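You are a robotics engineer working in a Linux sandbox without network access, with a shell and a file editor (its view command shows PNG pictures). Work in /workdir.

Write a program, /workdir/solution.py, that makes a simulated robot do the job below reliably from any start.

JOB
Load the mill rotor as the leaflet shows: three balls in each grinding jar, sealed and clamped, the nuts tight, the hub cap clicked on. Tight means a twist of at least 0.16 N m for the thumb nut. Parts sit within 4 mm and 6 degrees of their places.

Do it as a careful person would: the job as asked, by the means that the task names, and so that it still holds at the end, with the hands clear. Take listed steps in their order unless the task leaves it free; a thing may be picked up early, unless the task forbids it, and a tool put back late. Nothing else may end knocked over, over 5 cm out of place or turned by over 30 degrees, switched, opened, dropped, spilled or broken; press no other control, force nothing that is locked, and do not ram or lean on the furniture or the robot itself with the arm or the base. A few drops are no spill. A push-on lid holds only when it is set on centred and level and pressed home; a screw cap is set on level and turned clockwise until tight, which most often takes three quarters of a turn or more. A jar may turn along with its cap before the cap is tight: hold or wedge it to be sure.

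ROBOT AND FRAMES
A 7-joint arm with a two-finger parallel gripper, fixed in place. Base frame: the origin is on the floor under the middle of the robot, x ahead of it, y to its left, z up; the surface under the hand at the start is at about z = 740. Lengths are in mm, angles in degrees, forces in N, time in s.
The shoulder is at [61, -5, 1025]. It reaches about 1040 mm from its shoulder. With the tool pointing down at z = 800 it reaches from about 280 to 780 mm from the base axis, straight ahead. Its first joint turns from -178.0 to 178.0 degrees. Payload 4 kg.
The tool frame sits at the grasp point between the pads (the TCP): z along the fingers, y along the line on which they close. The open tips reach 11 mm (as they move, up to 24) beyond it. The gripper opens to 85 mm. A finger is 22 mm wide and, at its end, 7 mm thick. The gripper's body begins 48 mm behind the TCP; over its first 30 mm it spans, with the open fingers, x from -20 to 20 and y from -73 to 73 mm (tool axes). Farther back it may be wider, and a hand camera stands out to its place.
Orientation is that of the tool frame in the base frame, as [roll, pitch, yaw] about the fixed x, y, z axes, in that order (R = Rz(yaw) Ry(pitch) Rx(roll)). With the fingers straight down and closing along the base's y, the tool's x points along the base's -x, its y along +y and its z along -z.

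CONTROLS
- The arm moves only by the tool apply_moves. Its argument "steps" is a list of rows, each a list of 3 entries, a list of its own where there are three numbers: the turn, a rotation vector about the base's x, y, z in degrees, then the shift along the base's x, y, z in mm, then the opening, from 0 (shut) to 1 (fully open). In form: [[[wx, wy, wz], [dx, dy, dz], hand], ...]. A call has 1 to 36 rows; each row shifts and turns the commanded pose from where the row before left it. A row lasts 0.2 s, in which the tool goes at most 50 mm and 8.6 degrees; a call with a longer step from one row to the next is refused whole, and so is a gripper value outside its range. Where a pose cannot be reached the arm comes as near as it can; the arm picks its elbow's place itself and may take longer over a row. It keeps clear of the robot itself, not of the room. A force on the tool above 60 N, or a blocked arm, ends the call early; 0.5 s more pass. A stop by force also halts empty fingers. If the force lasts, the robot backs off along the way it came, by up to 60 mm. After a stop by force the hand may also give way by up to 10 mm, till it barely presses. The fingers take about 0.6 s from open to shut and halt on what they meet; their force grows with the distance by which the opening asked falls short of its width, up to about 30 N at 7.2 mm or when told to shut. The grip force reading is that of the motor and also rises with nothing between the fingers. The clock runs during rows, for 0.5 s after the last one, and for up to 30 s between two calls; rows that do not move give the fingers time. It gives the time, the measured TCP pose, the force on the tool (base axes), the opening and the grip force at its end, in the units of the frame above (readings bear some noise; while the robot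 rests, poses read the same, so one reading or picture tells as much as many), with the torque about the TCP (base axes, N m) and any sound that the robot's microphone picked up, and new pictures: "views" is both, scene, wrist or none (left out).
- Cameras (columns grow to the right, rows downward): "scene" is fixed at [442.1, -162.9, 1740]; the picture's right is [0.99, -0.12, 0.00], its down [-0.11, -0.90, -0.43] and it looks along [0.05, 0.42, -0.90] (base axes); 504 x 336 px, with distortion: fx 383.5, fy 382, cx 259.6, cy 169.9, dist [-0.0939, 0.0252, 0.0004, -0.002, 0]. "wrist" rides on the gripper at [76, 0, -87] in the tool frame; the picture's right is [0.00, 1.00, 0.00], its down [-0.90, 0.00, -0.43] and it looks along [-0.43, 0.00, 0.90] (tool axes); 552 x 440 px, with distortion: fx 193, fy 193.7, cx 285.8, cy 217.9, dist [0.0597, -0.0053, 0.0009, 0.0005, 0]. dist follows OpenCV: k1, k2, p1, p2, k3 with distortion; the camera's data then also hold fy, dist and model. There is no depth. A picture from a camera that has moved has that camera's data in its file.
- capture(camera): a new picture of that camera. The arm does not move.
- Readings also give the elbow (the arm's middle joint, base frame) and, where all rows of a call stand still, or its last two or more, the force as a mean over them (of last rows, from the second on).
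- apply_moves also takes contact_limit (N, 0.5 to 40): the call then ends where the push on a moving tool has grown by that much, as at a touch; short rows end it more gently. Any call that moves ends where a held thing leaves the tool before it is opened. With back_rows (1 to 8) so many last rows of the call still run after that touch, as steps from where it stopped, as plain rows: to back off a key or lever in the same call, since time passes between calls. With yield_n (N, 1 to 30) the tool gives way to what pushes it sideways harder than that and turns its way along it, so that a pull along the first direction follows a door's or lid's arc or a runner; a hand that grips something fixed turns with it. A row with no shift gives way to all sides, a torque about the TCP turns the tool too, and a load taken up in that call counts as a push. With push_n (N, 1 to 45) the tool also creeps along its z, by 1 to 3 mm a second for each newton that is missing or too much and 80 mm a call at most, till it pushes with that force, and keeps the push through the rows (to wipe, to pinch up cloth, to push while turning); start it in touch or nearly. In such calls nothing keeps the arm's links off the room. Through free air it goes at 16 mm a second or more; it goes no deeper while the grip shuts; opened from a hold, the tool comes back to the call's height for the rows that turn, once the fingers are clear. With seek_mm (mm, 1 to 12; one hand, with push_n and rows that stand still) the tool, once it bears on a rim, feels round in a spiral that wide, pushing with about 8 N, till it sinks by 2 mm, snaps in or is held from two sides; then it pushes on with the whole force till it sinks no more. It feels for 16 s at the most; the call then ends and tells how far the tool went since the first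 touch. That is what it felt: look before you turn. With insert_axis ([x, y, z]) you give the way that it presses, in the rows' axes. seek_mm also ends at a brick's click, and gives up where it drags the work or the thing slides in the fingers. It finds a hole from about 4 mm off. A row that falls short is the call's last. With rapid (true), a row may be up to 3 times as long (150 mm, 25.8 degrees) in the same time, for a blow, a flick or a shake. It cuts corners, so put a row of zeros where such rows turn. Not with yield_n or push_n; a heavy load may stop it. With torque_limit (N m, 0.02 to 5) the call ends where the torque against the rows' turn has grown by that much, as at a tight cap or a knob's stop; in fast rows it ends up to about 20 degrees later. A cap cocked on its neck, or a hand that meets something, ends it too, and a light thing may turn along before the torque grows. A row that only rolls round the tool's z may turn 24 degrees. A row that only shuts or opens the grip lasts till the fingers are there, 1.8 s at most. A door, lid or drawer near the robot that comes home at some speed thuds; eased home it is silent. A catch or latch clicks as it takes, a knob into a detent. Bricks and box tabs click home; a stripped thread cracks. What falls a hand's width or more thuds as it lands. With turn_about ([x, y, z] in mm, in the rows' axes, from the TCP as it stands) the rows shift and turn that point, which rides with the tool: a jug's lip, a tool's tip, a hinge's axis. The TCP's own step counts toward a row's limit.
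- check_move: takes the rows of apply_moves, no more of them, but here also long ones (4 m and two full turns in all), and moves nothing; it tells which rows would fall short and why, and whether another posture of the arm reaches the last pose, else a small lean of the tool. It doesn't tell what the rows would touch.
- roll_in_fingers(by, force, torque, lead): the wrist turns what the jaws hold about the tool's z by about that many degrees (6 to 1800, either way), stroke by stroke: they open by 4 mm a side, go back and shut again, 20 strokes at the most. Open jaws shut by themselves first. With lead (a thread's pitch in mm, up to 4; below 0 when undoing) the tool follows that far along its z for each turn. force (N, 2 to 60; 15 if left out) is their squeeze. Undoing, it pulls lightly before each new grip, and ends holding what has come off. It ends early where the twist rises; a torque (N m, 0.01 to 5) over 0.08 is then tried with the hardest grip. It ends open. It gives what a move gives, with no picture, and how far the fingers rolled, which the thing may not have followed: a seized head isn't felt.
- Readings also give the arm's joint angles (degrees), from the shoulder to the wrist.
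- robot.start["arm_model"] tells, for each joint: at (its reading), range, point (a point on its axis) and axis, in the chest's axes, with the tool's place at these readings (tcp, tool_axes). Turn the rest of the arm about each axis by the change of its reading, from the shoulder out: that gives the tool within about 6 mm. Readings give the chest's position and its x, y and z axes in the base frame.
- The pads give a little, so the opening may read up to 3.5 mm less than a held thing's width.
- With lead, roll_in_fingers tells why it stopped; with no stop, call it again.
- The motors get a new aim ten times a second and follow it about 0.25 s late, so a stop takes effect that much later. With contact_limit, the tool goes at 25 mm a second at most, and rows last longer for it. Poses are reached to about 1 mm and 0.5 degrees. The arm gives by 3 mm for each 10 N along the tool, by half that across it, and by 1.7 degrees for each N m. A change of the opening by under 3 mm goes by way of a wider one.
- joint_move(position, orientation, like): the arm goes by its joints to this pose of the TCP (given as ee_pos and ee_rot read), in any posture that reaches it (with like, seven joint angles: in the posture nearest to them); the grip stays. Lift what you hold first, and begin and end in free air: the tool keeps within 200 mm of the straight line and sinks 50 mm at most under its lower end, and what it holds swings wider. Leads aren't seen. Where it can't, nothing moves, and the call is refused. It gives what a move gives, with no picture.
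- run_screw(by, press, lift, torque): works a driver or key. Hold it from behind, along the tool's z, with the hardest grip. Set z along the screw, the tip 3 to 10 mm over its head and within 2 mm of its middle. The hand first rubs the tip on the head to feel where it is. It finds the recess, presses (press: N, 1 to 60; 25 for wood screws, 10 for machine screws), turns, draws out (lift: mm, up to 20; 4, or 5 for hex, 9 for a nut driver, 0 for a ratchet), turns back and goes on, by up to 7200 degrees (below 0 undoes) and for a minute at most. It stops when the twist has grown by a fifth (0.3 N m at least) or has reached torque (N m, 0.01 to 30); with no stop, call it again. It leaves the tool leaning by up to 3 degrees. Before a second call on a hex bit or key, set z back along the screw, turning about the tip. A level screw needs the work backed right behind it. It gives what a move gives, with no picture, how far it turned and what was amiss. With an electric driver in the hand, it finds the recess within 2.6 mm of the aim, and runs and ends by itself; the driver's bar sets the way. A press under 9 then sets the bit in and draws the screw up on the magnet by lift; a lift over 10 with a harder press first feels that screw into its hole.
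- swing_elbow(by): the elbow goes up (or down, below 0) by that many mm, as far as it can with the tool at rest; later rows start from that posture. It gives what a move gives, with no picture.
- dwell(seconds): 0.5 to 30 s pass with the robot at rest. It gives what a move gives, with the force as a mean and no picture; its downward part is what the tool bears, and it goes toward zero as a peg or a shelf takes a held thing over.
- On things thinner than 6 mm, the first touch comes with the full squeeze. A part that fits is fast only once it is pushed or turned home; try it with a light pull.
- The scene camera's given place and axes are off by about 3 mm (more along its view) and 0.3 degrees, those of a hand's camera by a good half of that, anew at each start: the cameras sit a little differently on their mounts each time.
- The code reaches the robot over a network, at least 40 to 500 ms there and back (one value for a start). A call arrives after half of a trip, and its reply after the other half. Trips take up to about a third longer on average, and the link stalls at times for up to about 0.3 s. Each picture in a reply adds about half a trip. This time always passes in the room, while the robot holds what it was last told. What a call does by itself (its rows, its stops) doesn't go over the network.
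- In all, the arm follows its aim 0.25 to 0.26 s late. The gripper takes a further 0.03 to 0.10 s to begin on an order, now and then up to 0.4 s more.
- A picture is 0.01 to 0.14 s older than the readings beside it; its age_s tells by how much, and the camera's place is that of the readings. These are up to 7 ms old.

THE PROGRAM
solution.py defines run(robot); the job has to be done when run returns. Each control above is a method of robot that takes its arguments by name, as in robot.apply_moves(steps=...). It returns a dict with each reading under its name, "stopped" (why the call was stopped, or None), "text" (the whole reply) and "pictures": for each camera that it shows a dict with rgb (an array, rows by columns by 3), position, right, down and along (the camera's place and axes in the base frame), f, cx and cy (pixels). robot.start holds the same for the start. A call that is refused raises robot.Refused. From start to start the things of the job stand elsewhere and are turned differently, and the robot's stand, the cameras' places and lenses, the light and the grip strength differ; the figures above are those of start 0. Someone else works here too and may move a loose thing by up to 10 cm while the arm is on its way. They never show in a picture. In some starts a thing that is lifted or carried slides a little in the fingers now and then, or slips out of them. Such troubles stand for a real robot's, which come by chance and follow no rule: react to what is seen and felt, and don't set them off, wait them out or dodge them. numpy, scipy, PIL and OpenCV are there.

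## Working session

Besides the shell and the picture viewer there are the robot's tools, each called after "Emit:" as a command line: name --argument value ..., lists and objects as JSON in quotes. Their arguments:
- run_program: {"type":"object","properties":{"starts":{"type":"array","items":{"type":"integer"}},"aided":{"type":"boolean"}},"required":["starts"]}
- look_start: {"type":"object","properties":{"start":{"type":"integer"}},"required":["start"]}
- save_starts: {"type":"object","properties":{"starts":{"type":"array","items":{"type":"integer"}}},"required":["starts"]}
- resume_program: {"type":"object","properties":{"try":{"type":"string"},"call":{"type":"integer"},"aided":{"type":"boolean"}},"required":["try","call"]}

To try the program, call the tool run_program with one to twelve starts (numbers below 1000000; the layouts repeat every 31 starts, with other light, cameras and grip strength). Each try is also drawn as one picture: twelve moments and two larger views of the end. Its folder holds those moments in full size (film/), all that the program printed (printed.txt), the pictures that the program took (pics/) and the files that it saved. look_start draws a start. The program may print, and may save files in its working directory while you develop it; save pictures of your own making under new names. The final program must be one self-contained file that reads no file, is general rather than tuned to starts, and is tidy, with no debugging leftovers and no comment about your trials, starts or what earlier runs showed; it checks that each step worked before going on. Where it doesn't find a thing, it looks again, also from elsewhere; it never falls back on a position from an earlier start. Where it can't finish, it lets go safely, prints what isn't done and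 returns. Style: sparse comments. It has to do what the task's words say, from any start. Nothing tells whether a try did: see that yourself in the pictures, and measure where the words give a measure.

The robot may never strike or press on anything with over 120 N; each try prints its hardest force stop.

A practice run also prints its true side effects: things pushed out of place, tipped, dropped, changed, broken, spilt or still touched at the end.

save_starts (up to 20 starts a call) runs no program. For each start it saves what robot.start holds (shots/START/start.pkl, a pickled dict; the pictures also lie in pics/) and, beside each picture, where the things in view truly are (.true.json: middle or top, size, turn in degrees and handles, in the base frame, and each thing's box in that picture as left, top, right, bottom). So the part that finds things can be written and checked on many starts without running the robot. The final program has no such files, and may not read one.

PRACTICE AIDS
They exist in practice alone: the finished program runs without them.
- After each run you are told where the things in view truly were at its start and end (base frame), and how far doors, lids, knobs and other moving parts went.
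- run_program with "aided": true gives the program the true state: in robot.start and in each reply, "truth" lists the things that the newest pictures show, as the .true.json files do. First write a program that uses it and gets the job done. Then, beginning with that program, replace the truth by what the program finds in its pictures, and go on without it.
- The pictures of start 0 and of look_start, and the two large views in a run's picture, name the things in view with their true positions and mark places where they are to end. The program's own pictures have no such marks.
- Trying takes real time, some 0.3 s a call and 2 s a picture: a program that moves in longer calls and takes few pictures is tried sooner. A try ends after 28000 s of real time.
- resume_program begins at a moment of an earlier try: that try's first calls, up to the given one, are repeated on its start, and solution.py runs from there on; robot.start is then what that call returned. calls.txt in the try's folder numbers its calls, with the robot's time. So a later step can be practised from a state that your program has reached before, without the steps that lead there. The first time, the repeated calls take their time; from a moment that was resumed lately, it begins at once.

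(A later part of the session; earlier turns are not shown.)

```bash
cd /workdir/dev; ls; wc -l src/*; ls /workdir; ls /workdir/tries 2>/dev/null | tail -5
```

```text
M.pkl
balls.pkl
base0.py
build.py
drop.py
e1.py
e2.py
e3.py
e4.py
e5.py
ed.py
lib.py
show.py
sm.sh
src
src_v1
src_v2
st.py
t1.py
t10.py
t11.py
t12.py
t13.py
t14.py
t15.py
t16.py
t17.py
t18.py
t19.py
t2.py
t20.py
t21.py
t22.py
t23.py
t24.py
t25.py
t26.py
t3.py
t30.py
t31.py
t32.py
t33.py
t34.py
t35.py
t36.py
t37.py
t38.py
t4.py
t5.py
t6.py
t7.py
t8.py
t9.py
truth.py
vis0.py
  128 src/a_core.py
  123 src/a_parts.py
  144 src/b_view.py
  390 src/c_find.py
  141 src/d_arm.py
  191 src/e_plan.py
  583 src/f_job.py
   28 src/z_debug.py
 1728 total
dev
pics
runs
shots
solution.py
start0
v
```

```bash
cd /workdir/dev; cat src/a_core.py src/a_parts.py src/b_view.py
```

```text
"""Loads the mill rotor: hub cap, jars, balls, seal rings, lids, clamp bars and thumb nuts.

Lengths are in mm and angles in degrees. The hand's attitude is a heading (the side that its
camera is on) and a tilt (how far the fingers swing towards that heading).
"""
import math
import re
from collections import Counter, namedtuple
from contextlib import suppress
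from functools import lru_cache, partial
from itertools import product

import cv2
import numpy as np
from scipy import ndimage
from scipy.spatial.transform import Rotation

UP = np.array([0., 0., 1.])
TABLE = 740.
SHOULDER = np.array([60., 0., 1025.])
NEAREST, FARTHEST, MOST_ROLL = 255., 727., 150.
LINKS = UPPER_ARM, FOREARM, WRIST_TO_TCP = 420.8, 314.4, 309.5
FULL_GAP = 85.3


# ---------------------------------------------------------------- geometry

def rot(vector):
    return Rotation.from_rotvec(np.radians(vector)).as_matrix()


def way(angle):
    a = np.radians(angle)
    return np.stack([np.cos(a), np.sin(a), 0 * a], -1)


def wrap(angle, period=360.):
    return (angle + period / 2) % period - period / 2


def azimuth(p):
    return math.degrees(math.atan2(p[1] - SHOULDER[1], p[0] - SHOULDER[0]))


def apart(p, q):
    return math.hypot(p[0] - q[0], p[1] - q[1])


def at_height(p, height):
    return np.array([p[0], p[1], TABLE + height])


class Pose(namedtuple('Pose', 'tcp heading tilt')):
    @property
    def axes(self):
        c, s = math.cos(math.radians(self.heading)), math.sin(math.radians(self.heading))
        ct, st = math.cos(math.radians(self.tilt)), math.sin(math.radians(self.tilt))
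        return np.array([[c * ct, s, c * st], [s * ct, -c, s * st], [st, 0., -ct]])

    @property
    def wrist(self):
        """The wrist's place as seen from the shoulder."""
        return self.tcp - WRIST_TO_TCP * self.axes[:, 2] - SHOULDER

    @property
    def strain(self):
        """A cost for a wrist that, with the elbow up, is nearly straight, bent back or bent too far."""
        wrist, span = self.wrist, np.linalg.norm(self.wrist)
        slope = math.asin(wrist[2] / span) - math.acos((span ** 2 + FOREARM ** 2 - UPPER_ARM ** 2) / (2 * span * FOREARM))
        x, y, z = (math.cos(slope) * way(azimuth(wrist + SHOULDER)) + math.sin(slope) * UP) @ self.axes
        bend, roll = math.degrees(math.atan2(math.hypot(x, y), z)), math.degrees(math.atan2(y, x))
        twist = abs(wrap(roll - self.heading + azimuth(self.tcp)))
        return max(22 - bend, 0) / 8 + max(bend - 100, 0) / 3 + max(twist - 60, 0) / 40

    def shifted(self, shift):
        return self._replace(tcp=self.tcp + shift)

    def at_level(self, z):
        return self.shifted(UP * (z - self.tcp[2]))

    def towards(self, other, share):
        return Pose(*(a + (b - a) * share for a, b in zip(self, other)))

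    def reachable(self, margin=0.):
        return (NEAREST <= np.linalg.norm(self.wrist) <= FARTHEST - margin
                and abs(self.heading - azimuth(self.tcp)) <= MOST_ROLL)

    def within_reach(self):
        """The nearest pose on the same level that the arm can take."""
        level, rise = self.wrist * [1, 1, 0], self.wrist[2]
        least, most = (math.sqrt(max(r ** 2 - rise ** 2, 0)) for r in (NEAREST + 10, FARTHEST - 2))
        return self.shifted(level * (np.clip(np.linalg.norm(level), least, most) / np.linalg.norm(level) - 1))


def tip_depth(gap):
    """How far the finger tips stand beyond the TCP at this opening."""
    return math.sqrt(57.15 ** 2 - (gap / 2 - 5.3) ** 2) - 32.39


def hand_boxes(gap, shut=None):
    """Boxes (x0, x1, y0, y1, z0, z1) that hold the hand, and its fingers' sweep down to shut."""
    shut = gap if shut is None else shut
    tip, inner, outer = tip_depth(shut), shut / 2, gap / 2
    boxes = [(-20, 20, -40, 40, -90, -48), (66, 100, -15, 15, -112, -82), (38, 75, -15, 15, -125, -105),
             (38, 80, -45, 45, -160, -130), (-55, -38, -20, 20, -125, -85), (-38, 38, -38, 38, -160, -85),
             (-45, 45, -45, 45, -330, -160)]
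    knuckle, joint = np.array([63 + gap / 12, -70 - gap / 3.5]), np.array([outer + 32, tip_depth(gap) - 57])
    links = [(half, inner, outer + thick, tip - high, tip - low)
             for half, thick, low, high in ((11, 7.5, 0, 16), (11, 13, 16, 30), (14, 22, 30, 44), (20, 31, 44, 110))]
    links += [(14, outer + 24, y, -102, z + 12) for y, z in np.linspace(joint, knuckle, 5)[1:]]
    return boxes + [(-half, half, *ys, z0, z1) for half, y0, y1, z0, z1 in links for ys in ((y0, y1), (-y1, -y0))]


def circle(radius, z, x=0., y=0., side=0, count=None):
    """Outline rows: point, tangent and the side it counts on (1 facing the eye, -1 away, 0 both)."""
    count = count or int(np.clip(radius * 2.5, 16, 120))
    angles = np.arange(count) * 360. / count
    return np.hstack([way(angles) * radius + [x, y, z], way(angles + 90), np.full((count, 1), side)])


def segment(a, b, count, side=0):
    a, b = np.array(a, float), np.array(b, float)
    return np.hstack([np.linspace(a, b, count), np.tile([*(b - a) / np.linalg.norm(b - a), side], (count, 1))])


def placed(outline, foot, axes=np.eye(3)):
    return np.hstack([outline[:, :3] @ axes.T + foot, outline[:, 3:6] @ axes.T, outline[:, 6:]])


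# ---------------------------------------------------------------- the parts

# outline: the edges that show while it is upright; grips: (width, lowest tip height);
# looks: (tint, height, inner radius, outer radius, wanted);
# sections: (radius, bottom, top), the widest first; bores: (radius, height)
Kind = namedtuple('Kind', 'name count radius height outline looks grips sections bores')

BAR_HALF, BAR_HOLE = 56., 43.
BAR_CORNERS = np.array([(11, -52, 0), (11, 52, 0), (7, 56, 0), (-7, 56, 0),
                        (-11, 52, 0), (-11, -52, 0), (-7, -56, 0), (7, -56, 0)], float)
BAR_OUTLINE = np.vstack([segment(BAR_CORNERS[i] + z * UP, BAR_CORNERS[i + 1] + z * UP, (24, 8)[i // 2 % 2], side)
                         for i in (0, 2, 4, 6) for z, side in ((11.5, -1), (.5, 1))]
                        + [circle(5.1, 12, 0, y) for y in (-BAR_HOLE, BAR_HOLE)])

CAP = Kind('hub cap', 1, 12, 18, np.vstack([circle(11.6, 16.5, side=-1), circle(11.8, .5, side=1)]),
           [('blue', 16, 0, 10, True), ('blue', 16, 16, 22, False)],
           [(24, 3)], [(12, 0, 18)], [(4, 0)])
JAR = Kind('jar', 2, 26, 55, np.vstack([circle(20, 55), circle(17.7, 55), circle(26, 43.7, side=1)]),
           [('pale', 55, 17.5, 20.5, True), ('white', 55, 11, 15.5, False), ('table', 55, 0, 16, False),
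            ('pale', 44, 30, 36, False)],
           [(52, 18), (52, 28)], [(25.9, 0, 43.7), (20.2, 43.7, 54.8)], [(17.7, 54.8)])
BALL = Kind('ball', 6, 8, 16, None, None, [(16, 2)], [(8, 0, 16)], None)
RING = Kind('seal ring', 2, 27, 5,
            np.vstack([circle(27, 4.5, side=-1), circle(27, .5, side=1), circle(21.9, 5, side=1)]),
            [('red', 4, 22.5, 26.5, True), ('red', 4, 0, 17, False)],
            [(54, -1.7), (54, 1.5)], [(27, 0, 5)], [(21.9, 0), (21.9, 5)])
LID = Kind('lid', 2, 26.5, 22, np.vstack([circle(25.2, 14.3), circle(13.4, 21.8, side=1)]),
           [('pale', 14, 0, 20, True), ('pale', 14, 22, 24.5, True), ('pale', 14, 28, 33, False)],
           [(27.5, 15.2)], [(25.8, 0, 13.7), (13.7, 13.7, 22)], [(22.5, 0)])
BAR = Kind('clamp bar', 2, 11, 12, BAR_OUTLINE,
           [('dark', 12, 0, 10, True), ('dark', 12, 16, 22, False)],
           [(22, 2)], None, None)
NUT = Kind('thumb nut', 4, 14.4, 16, np.vstack([circle(14.2, 16), circle(4.2, 16)]),
           [('brass', 16, 6, 13, True), ('brass', 16, 18, 24, False)],
           [(28.5, 3)], [(14.2, 5, 16), (8.5, 0, 5)], [(4.2, 0), (4.2, 16)])
KINDS = (JAR, BAR, LID, RING, NUT, CAP, BALL)

TRAY_TOP, HOLDER_TOP = 8., 16.
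ROTOR_RADIUS, DISC_TOP, STATION, POST, STUD_TOP = 100., 22., 58., 43., 116.
ROTOR_RIM = circle(ROTOR_RADIUS, DISC_TOP, side=-1)
STATIONS = [(x, 0.) for x in (-STATION, STATION)]
STUDS = [(x, y) for x in (-STATION, STATION) for y in (POST, -POST)]
ROTOR_OUTLINE = np.vstack([ROTOR_RIM, circle(12.4, 39.1)]
                          + [circle(r, 36, *at, count=50) for r in (26.7, 32.2) for at in STATIONS]
                          + [circle(2.8, STUD_TOP, *at) for at in STUDS])
ROTOR_COLUMNS = ([((0, 0), ROTOR_RADIUS, DISC_TOP), ((0, 0), 12.4, 39), ((0, 0), 3.4, 46)]
                 + [(at, 32.2, 36) for at in STATIONS]
                 + [(at, radius, top) for at in STUDS for radius, top in ((6, 95), (3, STUD_TOP))])

# height: of the part's foot in its place; lead: how far above that it meets its guide;
# push: the force that seats it; guide: the outline to aim at
Seat = namedtuple('Seat', 'kind spot height lead push guide')
JAR_MOUTH = np.vstack([circle(20, 79), circle(17.7, 79)])
SEATS = ([Seat(CAP, (0., 0.), 40, 6, 16, None)]
         + [Seat(JAR, at, 24, 12, 8, np.vstack([circle(26.7, 36), circle(32.2, 36)])) for at in STATIONS]
         + [Seat(BALL, at, 80, 0, 0, JAR_MOUTH) for at in STATIONS for _ in range(3)]
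         + [Seat(RING, at, 68, 11, 4, JAR_MOUTH) for at in STATIONS]
         + [Seat(LID, at, 73, 6, 12, JAR_MOUTH) for at in STATIONS]
         + [Seat(BAR, at, 95, 21, 4, None) for at in STATIONS]
         + [Seat(NUT, at, STUD_TOP, 0, 3, circle(2.8, STUD_TOP)) for at in STUDS])


class Part:
    """The foot is the middle of a part's underside. A part that has tumbled leans towards its yaw;
    one that may have is suspect."""

    def __init__(self, kind, foot, yaw=0., score=0., lean=0.):
        self.kind, self.foot, self.yaw, self.score, self.lean = kind, np.array(foot, float), yaw, score, lean
        self.suspect = bool(lean)

    @classmethod
    def resting(cls, kind, spot, yaw, lean):
        """A part with its middle over a spot, and its lowest point on the spot's level."""
        part = cls(kind, 0 * UP, yaw, 0., lean)
        part.foot = spot - part.ground
        return part

    @property
    def axes(self):
        return rot(UP * self.yaw) @ rot([0, self.lean, 0])

    @property
    def middle(self):
        return self.foot + self.axes[:, 2] * self.kind.height / 2

    @property
    def ground(self):
        """The point under its middle, level with its lowest point."""
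        return np.r_[self.middle[:2], self.shell()[:, 2].min()]

    @property
    def top(self):
        return self.shell()[:, 2].max()

    def is_still(self, old):
        """Whether this is a part that was found before, unchanged."""
        return self.kind is old.kind and apart(self.foot, old.foot) < 2 and self.score > max(.8 * old.score, .3)

    def distance(self, points):
        """Level distance of points from the part's axis, or from a bar's middle line."""
        d = points[..., :2] - self.middle[:2]
        along, half = way(self.yaw)[:2], apart(self.foot, self.middle)
        if self.kind is BAR:
            along, half = way(self.yaw + 90)[:2], BAR_HALF - 7
        return np.linalg.norm(d - np.clip(d @ along, -half, half)[..., None] * along, axis=-1)

    def shell(self):
        """Points along the part's edges."""
        if self.kind is BAR:
            edge = np.vstack([np.linspace(a, b, 24) for a, b in zip(BAR_CORNERS, np.roll(BAR_CORNERS, 1, 0))])
            edges = [edge, edge + UP * BAR.height]
        else:
            edges = [circle(radius, z)[:, :3] for radius, *ends in self.kind.sections for z in ends]
        return np.vstack(edges) @ self.axes.T + self.foot


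class Rotor(namedtuple('Rotor', 'centre yaw')):
    def point(self, spot, height):
        return self.centre + rot(UP * self.yaw) @ [*spot, height]

    def part_in(self, seat):
        return Part(seat.kind, self.point(seat.spot, seat.height), self.yaw)

# ---------------------------------------------------------------- pictures

def sample(image, uv):
    flat = uv.reshape(-1, 2).astype(np.float32)
    padded = np.vstack([flat, np.zeros((-len(flat) % 1024, 2), np.float32)]).reshape(-1, 1024, 2)
    out = cv2.remap(image, padded, None, cv2.INTER_LINEAR, borderMode=cv2.BORDER_CONSTANT)
    return out.reshape(-1, *image.shape[2:])[:len(flat)].reshape(*uv.shape[:-1], *image.shape[2:])


def ramp(x, zero, one):
    return np.clip((x - zero) / (one - zero), 0, 1).astype(np.float32)


TINTS = {
    'table': lambda warm, rosy, light: ramp(warm, .2, .12) * ramp(warm, -.35, -.25),
    'grey': lambda warm, rosy, light: (ramp(warm, .08, .18) * ramp(warm, .65, .5) * ramp(rosy - warm / 2, -.13, -.07)
                                       * ramp(light, -.5, -.3) * ramp(light, .85, .7)),
    'pale': lambda warm, rosy, light: ramp(warm, .1, .18) * ramp(warm, .55, .42) * ramp(light, -.15, .1),
    'white': lambda warm, rosy, light: ramp(warm, .1, .18) * ramp(warm, .7, .55) * ramp(light, .25, .45),
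    'dark': lambda warm, rosy, light: ramp(warm, .1, .2) * ramp(warm, .6, .5) * ramp(light, .05, -.25),
    'yellow': lambda warm, rosy, light: ramp(warm - rosy, .45, .65),
    'brass': lambda warm, rosy, light: np.maximum(ramp(warm - rosy, .45, .65), .5 * ramp(light, .52, .62)),
    'red': lambda warm, rosy, light: ramp(rosy, .35, .55) * ramp(warm - rosy, .6, .45),
    'blue': lambda warm, rosy, light: ramp(warm, -.2, -.35),
}


class View:
    """A picture and its camera. The hand's camera is placed by the arm's readings and its mount."""

    def __init__(self, picture, tcp=None, axes=None, gap=None, mount=None):
        self.picture, self.tcp, self.tool = picture, tcp, axes
        self.rgb = cv2.GaussianBlur(picture['rgb'].astype(np.float32), (0, 0), .6)
        self.free = np.zeros(self.rgb.shape[:2], np.float32)
        self.free[3:-3, 3:-3] = 1
        if mount is None:
            self.eye = np.array(picture['position'], float)
            self.axes = np.array([picture['right'], picture['down'], picture['along']], float).T
        else:
            self.set_mount(mount)
            self.mask_hand(gap)

    def balance(self, table=None):
        """Expresses the colours against the table's, of which the logarithm is given."""
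        log = np.log(self.rgb + 6) - (np.zeros(3) if table is None else table).astype(np.float32)
        warm, rosy, light = log[..., 0] - log[..., 2], log[..., 0] - log[..., 1], log[..., 1]
        on_table = (abs(warm) < .1) & (self.free > 0)
        if on_table.sum() > 2000:
            light = light - np.median(light[on_table])
        if table is not None:
            warm = np.where(light > .4, np.maximum(warm, .3 * ramp(light, .4, .55)), warm)
        self.colours = np.dstack([warm, rosy, light, self.free])
        return self

    def tint(self, name, points):
        """How much the points show a tint, and how good the view of them is."""
        *colour, free = np.moveaxis(sample(self.colours, self.project(points)), -1, 0)
        back = self.eye - points
        square = (back ** 2).sum(-1)
        steep = back[..., 2] ** 2 / square
        return TINTS[name](*colour), (free > .99) * (steep > .25) * steep ** 2 * 1e5 / square

    def set_mount(self, mount):
        self.eye, self.axes = self.tcp + self.tool @ mount[:3], self.tool @ rot(mount[3:])

    def mask_hand(self, gap):
        for x0, x1, y0, y1, z0, z1 in hand_boxes(gap):
            if z1 > -60:
                corners = np.array([(x, y, z) for x in (x0, x1) for y in (y0, y1) for z in (max(z0, -85), z1)])
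                self.hide(self.tcp + corners @ self.tool.T)

    def hide(self, points):
        """Leaves out the part of the picture that these points enclose."""
        border = cv2.convexHull(np.round(self.project(points, fold=True)).astype(np.int32))
        cv2.fillConvexPoly(self.free, border, 0.)
        cv2.polylines(self.free, [border], True, 0., 4)

    def project(self, points, fold=False):
        q = (points - self.eye) @ self.axes
        depth = np.maximum(q[..., 2], 1e-3)
        x, y = q[..., 0] / depth, q[..., 1] / depth
        r = np.minimum(x * x + y * y, 5.)
        pic = self.picture
        k1, k2, p1, p2, k3 = pic.get('dist', (0,) * 5)
        g = 1 + r * (k1 + r * (k2 + r * k3))
        u = pic['f'] * (x * g + 2 * p1 * x * y + p2 * (r + 2 * x * x)) + pic['cx']
        v = pic.get('fy', pic['f']) * (y * g + p1 * (r + 2 * y * y) + 2 * p2 * x * y) + pic['cy']
        uv = np.stack([u, v], -1)
        return uv if fold else np.where((r < 5)[..., None], uv, -99.)

    def sees(self, points):
        return sample(self.free, self.project(points)) > .99

    def normals(self, outline):
        uv = self.project(outline[..., :3])
        t = self.project(outline[..., :3] + .1 * outline[..., 3:6]) - uv
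        t /= np.linalg.norm(t, axis=-1, keepdims=True) + 1e-9
        back = self.eye - outline[..., :3]
        facing = back[..., 0] * outline[..., 4] - back[..., 1] * outline[..., 3]
        seen = (sample(self.free, uv) > .99) & (facing * outline[..., 6] >= 0)
        return uv, np.stack([t[..., 1], -t[..., 0]], -1), seen

    def edge_strength(self, outlines, blur=.6):
        """For each of several outlines, how well edges run along it, give or take so many pixels."""
        uv, normal, seen = self.normals(outlines)
        across, along = (np.linalg.norm(sample(self.rgb, uv + blur * d) - sample(self.rgb, uv - blur * d), axis=-1)
                         for d in (normal, normal[..., ::-1] * [1, -1]))
        return (seen * np.maximum(across - along, 0) / (across + 10)).sum(-1) / np.maximum(seen.sum(-1), 12)

    def edges(self, outline, window):
        """The strongest edge within so many pixels across each point of an outline."""
        uv, normal, seen = self.normals(outline)
        steps = np.arange(-window - .75, window + .76, .25)
        profile = sample(self.rgb, uv[:, None] + steps[None, :, None] * normal[:, None])
        slope = np.linalg.norm(profile[:, 4:] - profile[:, :-4], axis=2)
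        best = slope.argmax(1)
        k, rows = np.clip(best, 1, slope.shape[1] - 2), np.arange(len(uv))
        a, b, c = slope[rows, k - 1], slope[rows, k], slope[rows, k + 1]
        shift = steps[k + 2] + .25 * np.clip((a - c) / (2 * (a - 2 * b + c) - 1e-9), -1, 1)
        return uv + shift[:, None] * normal, normal, seen & (k == best) & (b > 7), seen


def fit_edges(views, outline_of, guess, spread, windows=(3, 2, 1.5, 1, 1)):
    """Fits outline_of(x, view) to the edges; gives x and the share of the outline that lies on one."""
    x = guess = np.array(guess, float)
    prior = np.array(spread, float) ** -2.

    def misses(x, found):
        return np.concatenate([((v.project(outline_of(x, v)[:, :3]) - uv) * normal).sum(1)[good]
                               for v, (uv, normal, good, _) in zip(views, found)])

    for window in windows:
        found = [v.edges(outline_of(x, v), window) for v in views]
        miss = misses(x, found)
        jacobian = np.stack([(misses(x + d, found) - miss) / .01 for d in .01 * np.eye(len(x))], 1)
        step = 0 * x
        for scale in np.geomspace(window, .25, 8):
            weighted = jacobian.T * 2 / (1 + ((miss + jacobian @ step) / scale) ** 2)
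            step = -np.linalg.solve(weighted @ jacobian + np.diag(prior), weighted @ miss + prior * (x - guess))
        x = x + step
    seen = sum(f[3].sum() for f in found)
    return x, (abs(misses(x, found)) < .6).sum() / max(seen, 12)
```

```bash
cd /workdir/dev; cat src/c_find.py
```

```text
# ---------------------------------------------------------------- finding things

class Grid:
    """A square of level cells."""

    def __init__(self, centre, half, cell):
        self.origin, self.cell = np.array(centre[:2]) - half, cell
        steps = np.arange(0, 2 * half + 1e-6, cell)
        self.xy = np.stack(np.meshgrid(*(o + steps for o in self.origin), indexing='ij'), -1)

    def points(self, height):
        return np.dstack([self.xy, np.full(self.xy.shape[:2], TABLE + height)])

    def read(self, image, points):
        index = np.clip(np.round((points[..., :2] - self.origin) / self.cell).astype(int), 0, len(image) - 1)
        return image[index[..., 0], index[..., 1]]

    def window(self, centre, half):
        low, high = (np.maximum((centre[:2] + d - self.origin) / self.cell, 0).astype(int) for d in (-half, half))
        return slice(low[0], high[0]), slice(low[1], high[1])

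    def disc(self, radius):
        return cv2.getStructuringElement(cv2.MORPH_ELLIPSE, (2 * round(radius / self.cell) + 1,) * 2)

    def widened(self, mask, margin):
        return cv2.dilate(mask.astype(np.uint8), self.disc(margin)) > 0

    def mosaic(self, views, tint, height):
        """A tint on a level plane, as the views' weighted mean, and the weight."""
        shares, weights = np.array([v.tint(tint, self.points(height)) for v in views]).swapaxes(0, 1)
        return (shares * weights).sum(0) / (weights.sum(0) + 1e-6), weights.sum(0)

    def open_table(self, views, height):
        """Cells through which some view shows the bare table."""
        found = [v.tint('table', self.points(height)) for v in views]
        return np.any([(share > .6) & (weight > 0) for share, weight in found], 0)

    def band_mean(self, image, shape, inner, outer):
        reach = round((outer + (BAR_HALF if shape.kind is BAR else 0)) / self.cell) + 1
        distance = shape.distance(Grid((0, 0), reach * self.cell, self.cell).xy)
        kernel = np.clip(np.minimum(distance - inner + self.cell * (inner == 0), outer - distance)
                         / self.cell + .5, 0, 1)
        return cv2.filter2D(image.astype(np.float32), -1, kernel / kernel.sum())

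    def peaks(self, score, least, spacing, most):
        tops = np.argwhere((score >= cv2.dilate(score, self.disc(spacing))) & (score > least))
        return sorted(map(tuple, tops), key=lambda i: -score[i])[:most]


def level_shifts(reach, step):
    return Grid((0, 0), reach, step).points(-TABLE).reshape(-1, 3)


def best_shift(views, outline, shifts):
    """The shift that lays an outline best on the edges in the views."""
    outlines = outline + np.pad(shifts, ((0, 0), (0, 4)))[:, None]
    return shifts[np.sum([v.edge_strength(outlines) for v in views], 0).argmax()]


def best_views(views, point):
    weights = [v.tint('table', point[None])[1][0] for v in views]
    return [views[k] for k in np.argsort(weights)[-4:] if weights[k] > .1 * max(weights)]


def fit_upright(part, views, reach=0, spread=(3, 3, .01)):
    """Fits a part that stands upright to the edges in the views; gives the share that fits."""
    def outline_of(x, view):
        return placed(part.kind.outline, x[:3], rot(UP * x[3]))

    x = np.array([*part.foot, part.yaw])
    for windows in ((3, 2), (1.5, 1.2, 1, 1)) if part.kind is BAR else ((2, 1.5, 1.2, 1, 1),):
        if reach:
            x[:3] += best_shift(views, outline_of(x, None), level_shifts(reach, .8))
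        x, share = fit_edges(views, outline_of, x, [*spread, 5 if part.kind is BAR else .01], windows)
    part.foot, part.yaw = x[:3], x[3]
    return share


def outline_from(part, eye):
    """The edges and flanks of a round part that show from an eye, in the part's own frame."""
    kind, eye = part.kind, (eye - part.foot) @ part.axes
    rows = [circle(radius, z, count=40) for radius, *ends in kind.sections for z in ends]
    rows += [circle(radius, z, count=20) for radius, z in kind.bores]
    for (radius, bottom, top), side in product(kind.sections, (-1, 1)):
        angle = math.atan2(eye[1], eye[0]) + side * math.acos(radius / max(math.hypot(*eye[:2]), radius))
        flank = radius * way(math.degrees(angle))
        rows.append(segment(flank + (bottom + 1) * UP, flank + (top - 1) * UP, round(8 * (top - bottom) / kind.radius)))
    rows = np.vstack(rows)
    rays = eye - rows[:, :3]
    probes = rows[:, :3] + np.geomspace(1, 40, 8)[:, None, None] * rays / np.linalg.norm(rays, axis=1, keepdims=True)
    off_axis, along = np.linalg.norm(probes[..., :2], axis=-1), probes[..., 2]
    return rows[~np.any([(off_axis < radius - .1) & (bottom < along) & (along < top)
                         for radius, bottom, top in kind.sections], (0, 1))]


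def fit_attitude(part, views, windows):
    """Fits a round part's place and axis to the edges in the views, and scores it."""
    outlines = {view: outline_from(part, view.eye) - np.r_[UP * part.kind.height / 2, np.zeros(4)] for view in views}
    axes = part.axes
    x, share = fit_edges(views, lambda x, view: placed(outlines[view], x[:3], axes @ rot([*x[3:], 0])),
                         [*part.middle, 0, 0], [4, 4, 1, 10, 10], windows)
    axis = axes @ rot([*x[3:], 0]) @ UP
    return Part(part.kind, x[:3] - axis * part.kind.height / 2, math.degrees(math.atan2(axis[1], axis[0])), share,
                math.degrees(math.acos(axis[2])))


def find_anyhow(views, kind, spot, reach):
    """The round part, in whatever attitude, that best explains the edges near a spot on its rest."""
    def slid(spot, yaw, lean, reach, step):
        part, shifts = Part.resting(kind, spot, yaw, lean), np.pad(level_shifts(reach, step), ((0, 0), (0, 4)))
        strength = sum(v.edge_strength(placed(outline_from(part, v.eye), part.foot, part.axes)[::2] + shifts[:, None],
                                       .8 * step * v.picture['f'] / np.linalg.norm(v.eye - spot)) for v in views)
        return Part(kind, part.foot + shifts[strength.argmax(), :3], yaw, strength.max(), lean)

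    views, step = best_views(views, spot + UP * kind.radius), 1 + kind.radius / 12
    if not views:
        return Part(kind, spot)
    guesses, fits = [], []
    for lean, count in ((0, 1), (25, 12), (50, 18), (90, 30), (130, 18), (155, 12), (180, 1)):
        turned = [slid(spot, yaw, lean, reach, step) for yaw in np.arange(0, 360, 360 / count)]
        guesses += sorted(turned, key=lambda p: -p.score)[:1 + count // 6]
    for guess in guesses:
        under = at_height(guess.middle, spot[2] - TABLE)
        part = max((slid(under, guess.yaw + turn, guess.lean, 2 * step, step / 3) for turn in (0, -4, 4)),
                   key=lambda p: p.score)
        part = fit_attitude(fit_attitude(part, views, (3, 2.5, 2)), views, (2, 1.5, 1.2, 1))
        part.score *= float(ramp(abs(part.ground[2] - spot[2]), 6, 2))
        part.score *= 1 if abs(wrap(part.lean, 90)) < 12 or kind is RING else .85
        fits.append(part)
    log('anyhow', kind.name, spot, *[f'{p.score:.2f}/{p.lean:.0f}/{p.yaw:.0f}' for p in sorted(fits, key=lambda p: -p.score)[:6]])  #DBG
    best = max(fits, key=lambda p: p.score)
    yaw, lean = (best.yaw + 180, 180 - best.lean) if kind is RING and best.lean > 90 else (best.yaw, best.lean)
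    square = 5 if kind is RING else 12
    lean = 0. if lean < square else 180. if lean > 180 - square else lean
    part = Part.resting(kind, at_height(best.middle, spot[2] - TABLE), yaw, lean)
    part.score = best.score
    return part


def ball_likeness(view, centres):
    """A ball is a grey disc with a glint in it and something else all round it."""
    rays = view.eye - centres
    rays /= np.linalg.norm(rays, axis=1, keepdims=True)
    side = np.cross(rays, view.axes[:, 0])
    side /= np.linalg.norm(side, axis=1, keepdims=True)
    frames = np.stack([side, np.cross(rays, side), rays], 1)
    rings = np.stack([circle(r, 0, count=16)[:, :3] for r in (1, 2.5, 4, 6, 11)])
    colours = sample(view.colours, view.project(centres[:, None, None] + rings @ frames[:, None]))
    core, body, around = colours[:, :3], colours[:, 3], colours[:, 4]
    glint = ramp(core[..., 2].max((1, 2)) - body[..., 2].max(1), .04, .28)
    grey = TINTS['grey'](*np.moveaxis(body[..., :3], -1, 0)).mean(1)
    contrast = ramp(np.linalg.norm((body - around) * [1, 0, .6, 0], axis=-1), .05, .16).mean(1)
    return glint * grey ** 2 * contrast


def find_balls(views, grid, rest, allowed):
    """Balls that rest at a height, the likeliest first."""
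    def likeness(centres):
        weights = np.sqrt([view.tint('grey', centres)[1] for view in views])
        total = np.zeros(len(centres))
        for view, weight in zip(views, weights):
            if weight.any():
                total[weight > 0] += weight[weight > 0] * ball_likeness(view, centres[weight > 0])
        return total / (weights.sum(0) + .15)

    height, found = rest + BALL.radius, []
    cells = allowed & (grid.mosaic(views, 'grey', height)[0] + grid.mosaic(views, 'white', height)[0] > .4)
    score = np.zeros(cells.shape, np.float32)
    if cells.any():
        score[cells] = likeness(grid.points(height)[cells])
    for i in grid.peaks(score, .06, BALL.radius, 20):
        centres = Grid(grid.xy[i], 3, .5).points(height).reshape(-1, 3)
        fine = likeness(centres)
        found.append(Part(BALL, centres[fine >= .8 * fine.max()].mean(0) - BALL.radius * UP, 0, fine.max()))
    return distinct(found)


def balls_in(view, jar):
    """Seen from above, each ball in a jar is a bright spot with a dark ring all round it."""
    grid = Grid(jar.foot, 14, .5)
    centres = grid.points(jar.foot[2] - TABLE + 11)[:, :, None]
    core, ring = (sample(view.colours, view.project(centres + circle(r, 0)[:, :3]))[..., 2] for r in (1, 5.5))
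    spots = (core.mean(-1) - ring.max(-1)) * (jar.distance(grid.xy) < 13.5)
    log('spots', [round(float(spots[i]), 2) for i in grid.peaks(spots, .02, 10, 5)])  #DBG
    return len(grid.peaks(spots, .22, 10, 3))


def ring_is_cocked(view, foot):
    """A ring that has not gone down shows red over the jar's mouth or well outside it."""
    shares = [view.tint('red', foot + circle(radius, z)[:, :3]) for radius, z in ((19, 11), (32, 2.5))]
    return sum((share * (weight > 0)).mean() for share, weight in shares) > .1


def find_parts(views, grid, kind, rest, allowed=True, reach=0):
    """Parts of a kind that stand upright at a height, the likeliest first."""
    if kind is BALL:
        return find_balls(views, grid, rest, allowed)
    mosaics = {key: grid.mosaic(views, key[0], rest + key[1]) for key in {look[:2] for look in kind.looks}}
    yaws = np.arange(0, 180, 6.) if kind is BAR else [0.]
    scores = np.ones((len(yaws), *grid.xy.shape[:2]), np.float32)
    for score, yaw in zip(scores, yaws):
        shape = Part(kind, (0, 0, 0), yaw)
        for tint, height, inner, outer, wanted in kind.looks:
            share, weight = mosaics[tint, height]
            seen = grid.band_mean(weight > 0, shape, inner, outer)
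            mean = grid.band_mean(share, shape, inner, outer) / np.maximum(seen, .4)
            score *= (mean if wanted else 1 - mean) * (seen > .3)
    best, found = scores.max(0) * allowed, []
    for i in grid.peaks(best, .15, kind.radius, 4 * kind.count + 6):
        part = Part(kind, at_height(grid.xy[i], rest), yaws[scores[:, i[0], i[1]].argmax()])
        good = best_views(views, part.foot + UP * kind.height)
        if good:
            share = fit_upright(part, good, reach)
            part.score = share * math.sqrt(best[i])
            part.dbg = (round(share, 2), round(float(best[i]), 2), len(good))  #DBG
            found.append(part)
    return distinct(found)


def distinct(parts):
    kept = []
    for part in sorted(parts, key=lambda p: -p.score):
        if all(p.distance(part.middle) > .7 * (p.kind.radius + part.kind.radius) for p in kept):
            kept.append(part)
    return kept


def spot_rotor(views):
    """The middle of the largest yellow disc, roughly, or None."""
    grid = Grid(SHOULDER + [450, 0, 0], 700, 5)
    yellow = np.max([share * (weight > 0) for share, weight in
                     (v.tint('yellow', grid.points(DISC_TOP)) for v in views)], 0)
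    shape = Part(NUT, (0, 0, 0))
    score = grid.band_mean(yellow, shape, 0, ROTOR_RADIUS) - grid.band_mean(yellow, shape, 110, 130)
    tops = grid.peaks(score, .2, ROTOR_RADIUS, 1)
    return at_height(grid.xy[tops[0]], 0) if tops else None


def table_colour(views, centre):
    """The logarithm of the table's colour: the bluer half of what surrounds the rotor."""
    points = np.vstack([circle(r, 0)[:, :3] for r in range(125, 230, 5)]) + centre
    log = np.log(np.vstack([sample(v.rgb, v.project(points))[v.sees(points)] for v in views]) + 6)
    blue = log[:, 2] - log[:, 0]
    return np.median(log[blue > np.median(blue)], 0)


def rotor_yaw(views, centre):
    """The direction in which the two sockets break the disc's yellow."""
    band = np.vstack([circle(29.5, 36, x) for x in (-STATION, STATION)])[:, :3]
    yaws = np.arange(0, 180, 1.)
    points = np.array([band @ rot(UP * yaw).T + centre for yaw in yaws])
    shares, weights = np.array([v.tint('yellow', points) for v in views]).swapaxes(0, 1)
    yellow = (shares * weights).sum((0, 2)) / (weights.sum((0, 2)) + 1e-6)
    return yaws[ndimage.gaussian_filter1d(yellow, 2, mode='wrap').argmin()]


def find_leaflet(views, centre):
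    """The direction from the rotor square to the leaflet's foot, and that foot's distance."""
    grid = Grid(centre, 360, 2)
    table, white = grid.mosaic(views, 'table', 0)[0], grid.mosaic(views, 'white', 0)[0]
    best = (-1, 0, 0)
    depths = np.arange(104, 260, 2.)
    for angle in azimuth(centre) + np.arange(-110, 110, 1.):
        line = centre + depths[:, None, None] * way(angle) + np.linspace(-180, 180, 60)[:, None] * way(angle + 90)
        step = 3 * way(angle)
        score = (grid.read(table, line - step) * grid.read(white, line + step) * grid.read(white, line + 12 * step))
        best = max(best, (score.mean(1).max(), angle, depths[score.mean(1).argmax()]))
    return best[1:] if best[0] > .15 else None


def hull(mask):
    filled = np.zeros(mask.shape, np.uint8)
    cv2.fillConvexPoly(filled, cv2.convexHull(cv2.findNonZero(mask.astype(np.uint8))), 1)
    return filled > 0


def opened(mask, disc):
    return cv2.morphologyEx(mask.astype(np.uint8), cv2.MORPH_OPEN, disc) > 0


class Bench:
    """What a set of views shows: the loose parts, and the heights of all that stands around them.
    Given the first such survey, it also looks for parts that have fallen since."""

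    def __init__(self, views, rotor, leaflet, wanted, doubted, first=None):
        self.views, centre = views, rotor.centre
        grid = self.grid = Grid(centre, 520, 2)
        direction, foot = leaflet
        depth, across = ((grid.xy - centre[:2]) @ way(direction + a)[:2] for a in (0, -90))
        from_rotor = np.linalg.norm(grid.xy - centre[:2], axis=-1)
        bare = grid.open_table(views, 0)
        labels = ndimage.label(opened(bare, grid.disc(6)))[0]
        table = self.table = hull(labels == np.bincount(labels[labels > 0]).argmax())

        # The leaflets lean back from one line; a column is open where the table goes on behind it.
        columns = np.round(across / grid.cell).astype(int)
        columns -= columns.min()
        strip = (depth > foot + 8) & (depth < foot + 36)
        shut = np.bincount(columns[strip], ~bare[strip], columns.max() + 1) >= np.bincount(
            columns[strip], None, columns.max() + 1) * .6
        shut[:columns[table].min() + 8] = False
        behind = ndimage.binary_opening(shut, iterations=15, border_value=1)[columns] & (depth > foot - 2)
        self.heights = np.where(behind, np.minimum((depth - foot + 4) * math.sqrt(3), 275), 0).astype(np.float32)

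        covered = table & ~bare & ~behind & (from_rotor > ROTOR_RADIUS + 4)
        white = grid.mosaic(views, 'white', TRAY_TOP)[0] + grid.mosaic(views, 'red', HOLDER_TOP)[0]
        labels = ndimage.label(opened(ndimage.binary_fill_holes(covered), grid.disc(8)))[0]
        self.trays = np.zeros_like(table)
        for label in np.flatnonzero(np.bincount(labels.ravel()) * grid.cell ** 2 > 5500)[1:]:
            if white[labels == label].mean() > .45:
                box = cv2.boxPoints(cv2.minAreaRect(cv2.findNonZero((labels == label).astype(np.uint8))))
                self.trays |= cv2.fillConvexPoly(0 * table.astype(np.uint8), np.round(box).astype(np.int32), 1) > 0

        near = (grid.widened(table, 6) & ~behind & (from_rotor > ROTOR_RADIUS - 10)
                & (np.linalg.norm(grid.xy - SHOULDER[:2], axis=-1) < FARTHEST + WRIST_TO_TCP))
        on_tray = grid.widened(self.trays, 2)
        on_disc = np.all([np.linalg.norm(grid.xy - rotor.point(at, 0)[:2], axis=-1) > 36 for at in STATIONS], 0)
        on_disc &= (from_rotor < ROTOR_RADIUS) & (from_rotor > 20) & (first is not None)
        self.rests = {0: near, TRAY_TOP: on_tray & near, HOLDER_TOP: on_tray & near, DISC_TOP: on_disc}

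        def keep(kind, found):
            for part in found:
                part.score *= .6 ** sum(p.kind is kind and apart(p.middle, part.middle) < 12
                                        and abs(p.ground[2] - part.ground[2]) < 4 for p in doubted)
            others = [p for p in self.parts if p.kind is not kind]
            self.dbg = {**getattr(self, 'dbg', {}), kind.name: distinct(found)}  #DBG
            self.parts = others + [p for p in distinct(found)
                                   if p.score > .2 and p in distinct(others + [p])][:wanted[kind.name]]

        self.parts = []
        for kind in (kind for kind in KINDS if wanted[kind.name]):
            keep(kind, [part for rest, where in self.rests.items() if where.any() and (rest != HOLDER_TOP or kind is RING)
                        for part in find_parts(views, grid, kind, rest, where)])
        for kind in (kind for kind in KINDS if first and kind.bores and wanted[kind.name]):
            keep(kind, self.reconsider(kind, wanted[kind.name], first, near | on_disc))

        self.as_found = [Part(p.kind, p.foot, p.yaw, p.score) for p in self.parts]
        for part in self.parts:
            covered &= part.distance(grid.xy) > part.kind.radius + 5
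        covered = opened(covered & ~on_tray, grid.disc(4))
        for height in range(8, 57, 8):
            self.heights[covered] = np.maximum(self.heights[covered], height)
            covered &= ~grid.open_table(views, height)
        self.heights[self.trays] = np.maximum(self.heights[self.trays], TRAY_TOP)

    def rests_at(self, point):
        """The heights of what a part may be resting on there."""
        return [rest for rest, where in self.rests.items() if self.grid.read(where, point)] or [0]

    def find_fallen(self, views, kind, spot, reach):
        found = [find_anyhow(views, kind, at_height(spot, rest), reach) for rest in self.rests_at(spot)]
        return max(found, key=lambda part: part.score)

    def reconsider(self, kind, count, first, allowed):
        """The parts of a round kind, in any attitude wherever things have changed since the first survey."""
        def filled(views):
            heights = (min(1.5 * kind.radius, 2 * kind.height), kind.height)
            tint = {NUT.name: 'brass', CAP.name: 'blue', RING.name: 'red'}.get(kind.name)
            if tint:
                return np.array([grid.mosaic(views, tint, height)[0] for height in heights])
            mosaics = [(grid.mosaic(views, 'table', height), grid.mosaic(views, 'yellow', height)) for height in heights]
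            return np.array([(1 - table - yellow) * (weight > 0) for (table, weight), (yellow, _) in mosaics])

        def weighed(part, least):
            part.score *= max(float(ramp(grid.read(fresh, part.middle), .05, .2)), least)
            return part

        grid, found = self.grid, []
        unchanged = {part: old for part, old in product(self.parts, first.as_found) if part.is_still(old)}
        fixed = np.all([old.distance(grid.xy) > old.kind.radius + 8
                        for old in first.as_found if old not in unchanged.values()], 0)
        inner, outer = (.7, 1.05) if kind is RING else (0, .7)
        fresh = np.max([grid.band_mean(gain, Part(kind, 0 * UP), inner * kind.radius, outer * kind.radius)
                        for gain in filled(self.views) - fixed * filled(first.views)], 0) * allowed
        for part in (p for p in self.parts if p.kind is kind):
            if part not in unchanged:
                other = weighed(self.find_fallen(self.views, kind, part.foot, 8), 0)
                part = other if other.lean and other.score > .42 else weighed(part, .6)
            found.append(part)
        searched = [part for part in self.parts + found if part.score > .4 or part in unchanged]
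        for _ in range(5):
            untried = fresh * np.all([p.distance(grid.xy) > p.kind.radius + .6 * kind.radius for p in searched], 0)
            if sum(part.score > .4 or part in unchanged for part in distinct(found)) >= count or untried.max() < .1:
                break
            spot = at_height(grid.xy[np.unravel_index(untried.argmax(), fresh.shape)], 0)
            log('fresh', kind.name, spot, untried.max())  #DBG
            found.append(weighed(self.find_fallen(self.views, kind, spot, .8 * kind.radius), 0))
            searched += [found[-1], Part(BALL, spot)]
        return found
```

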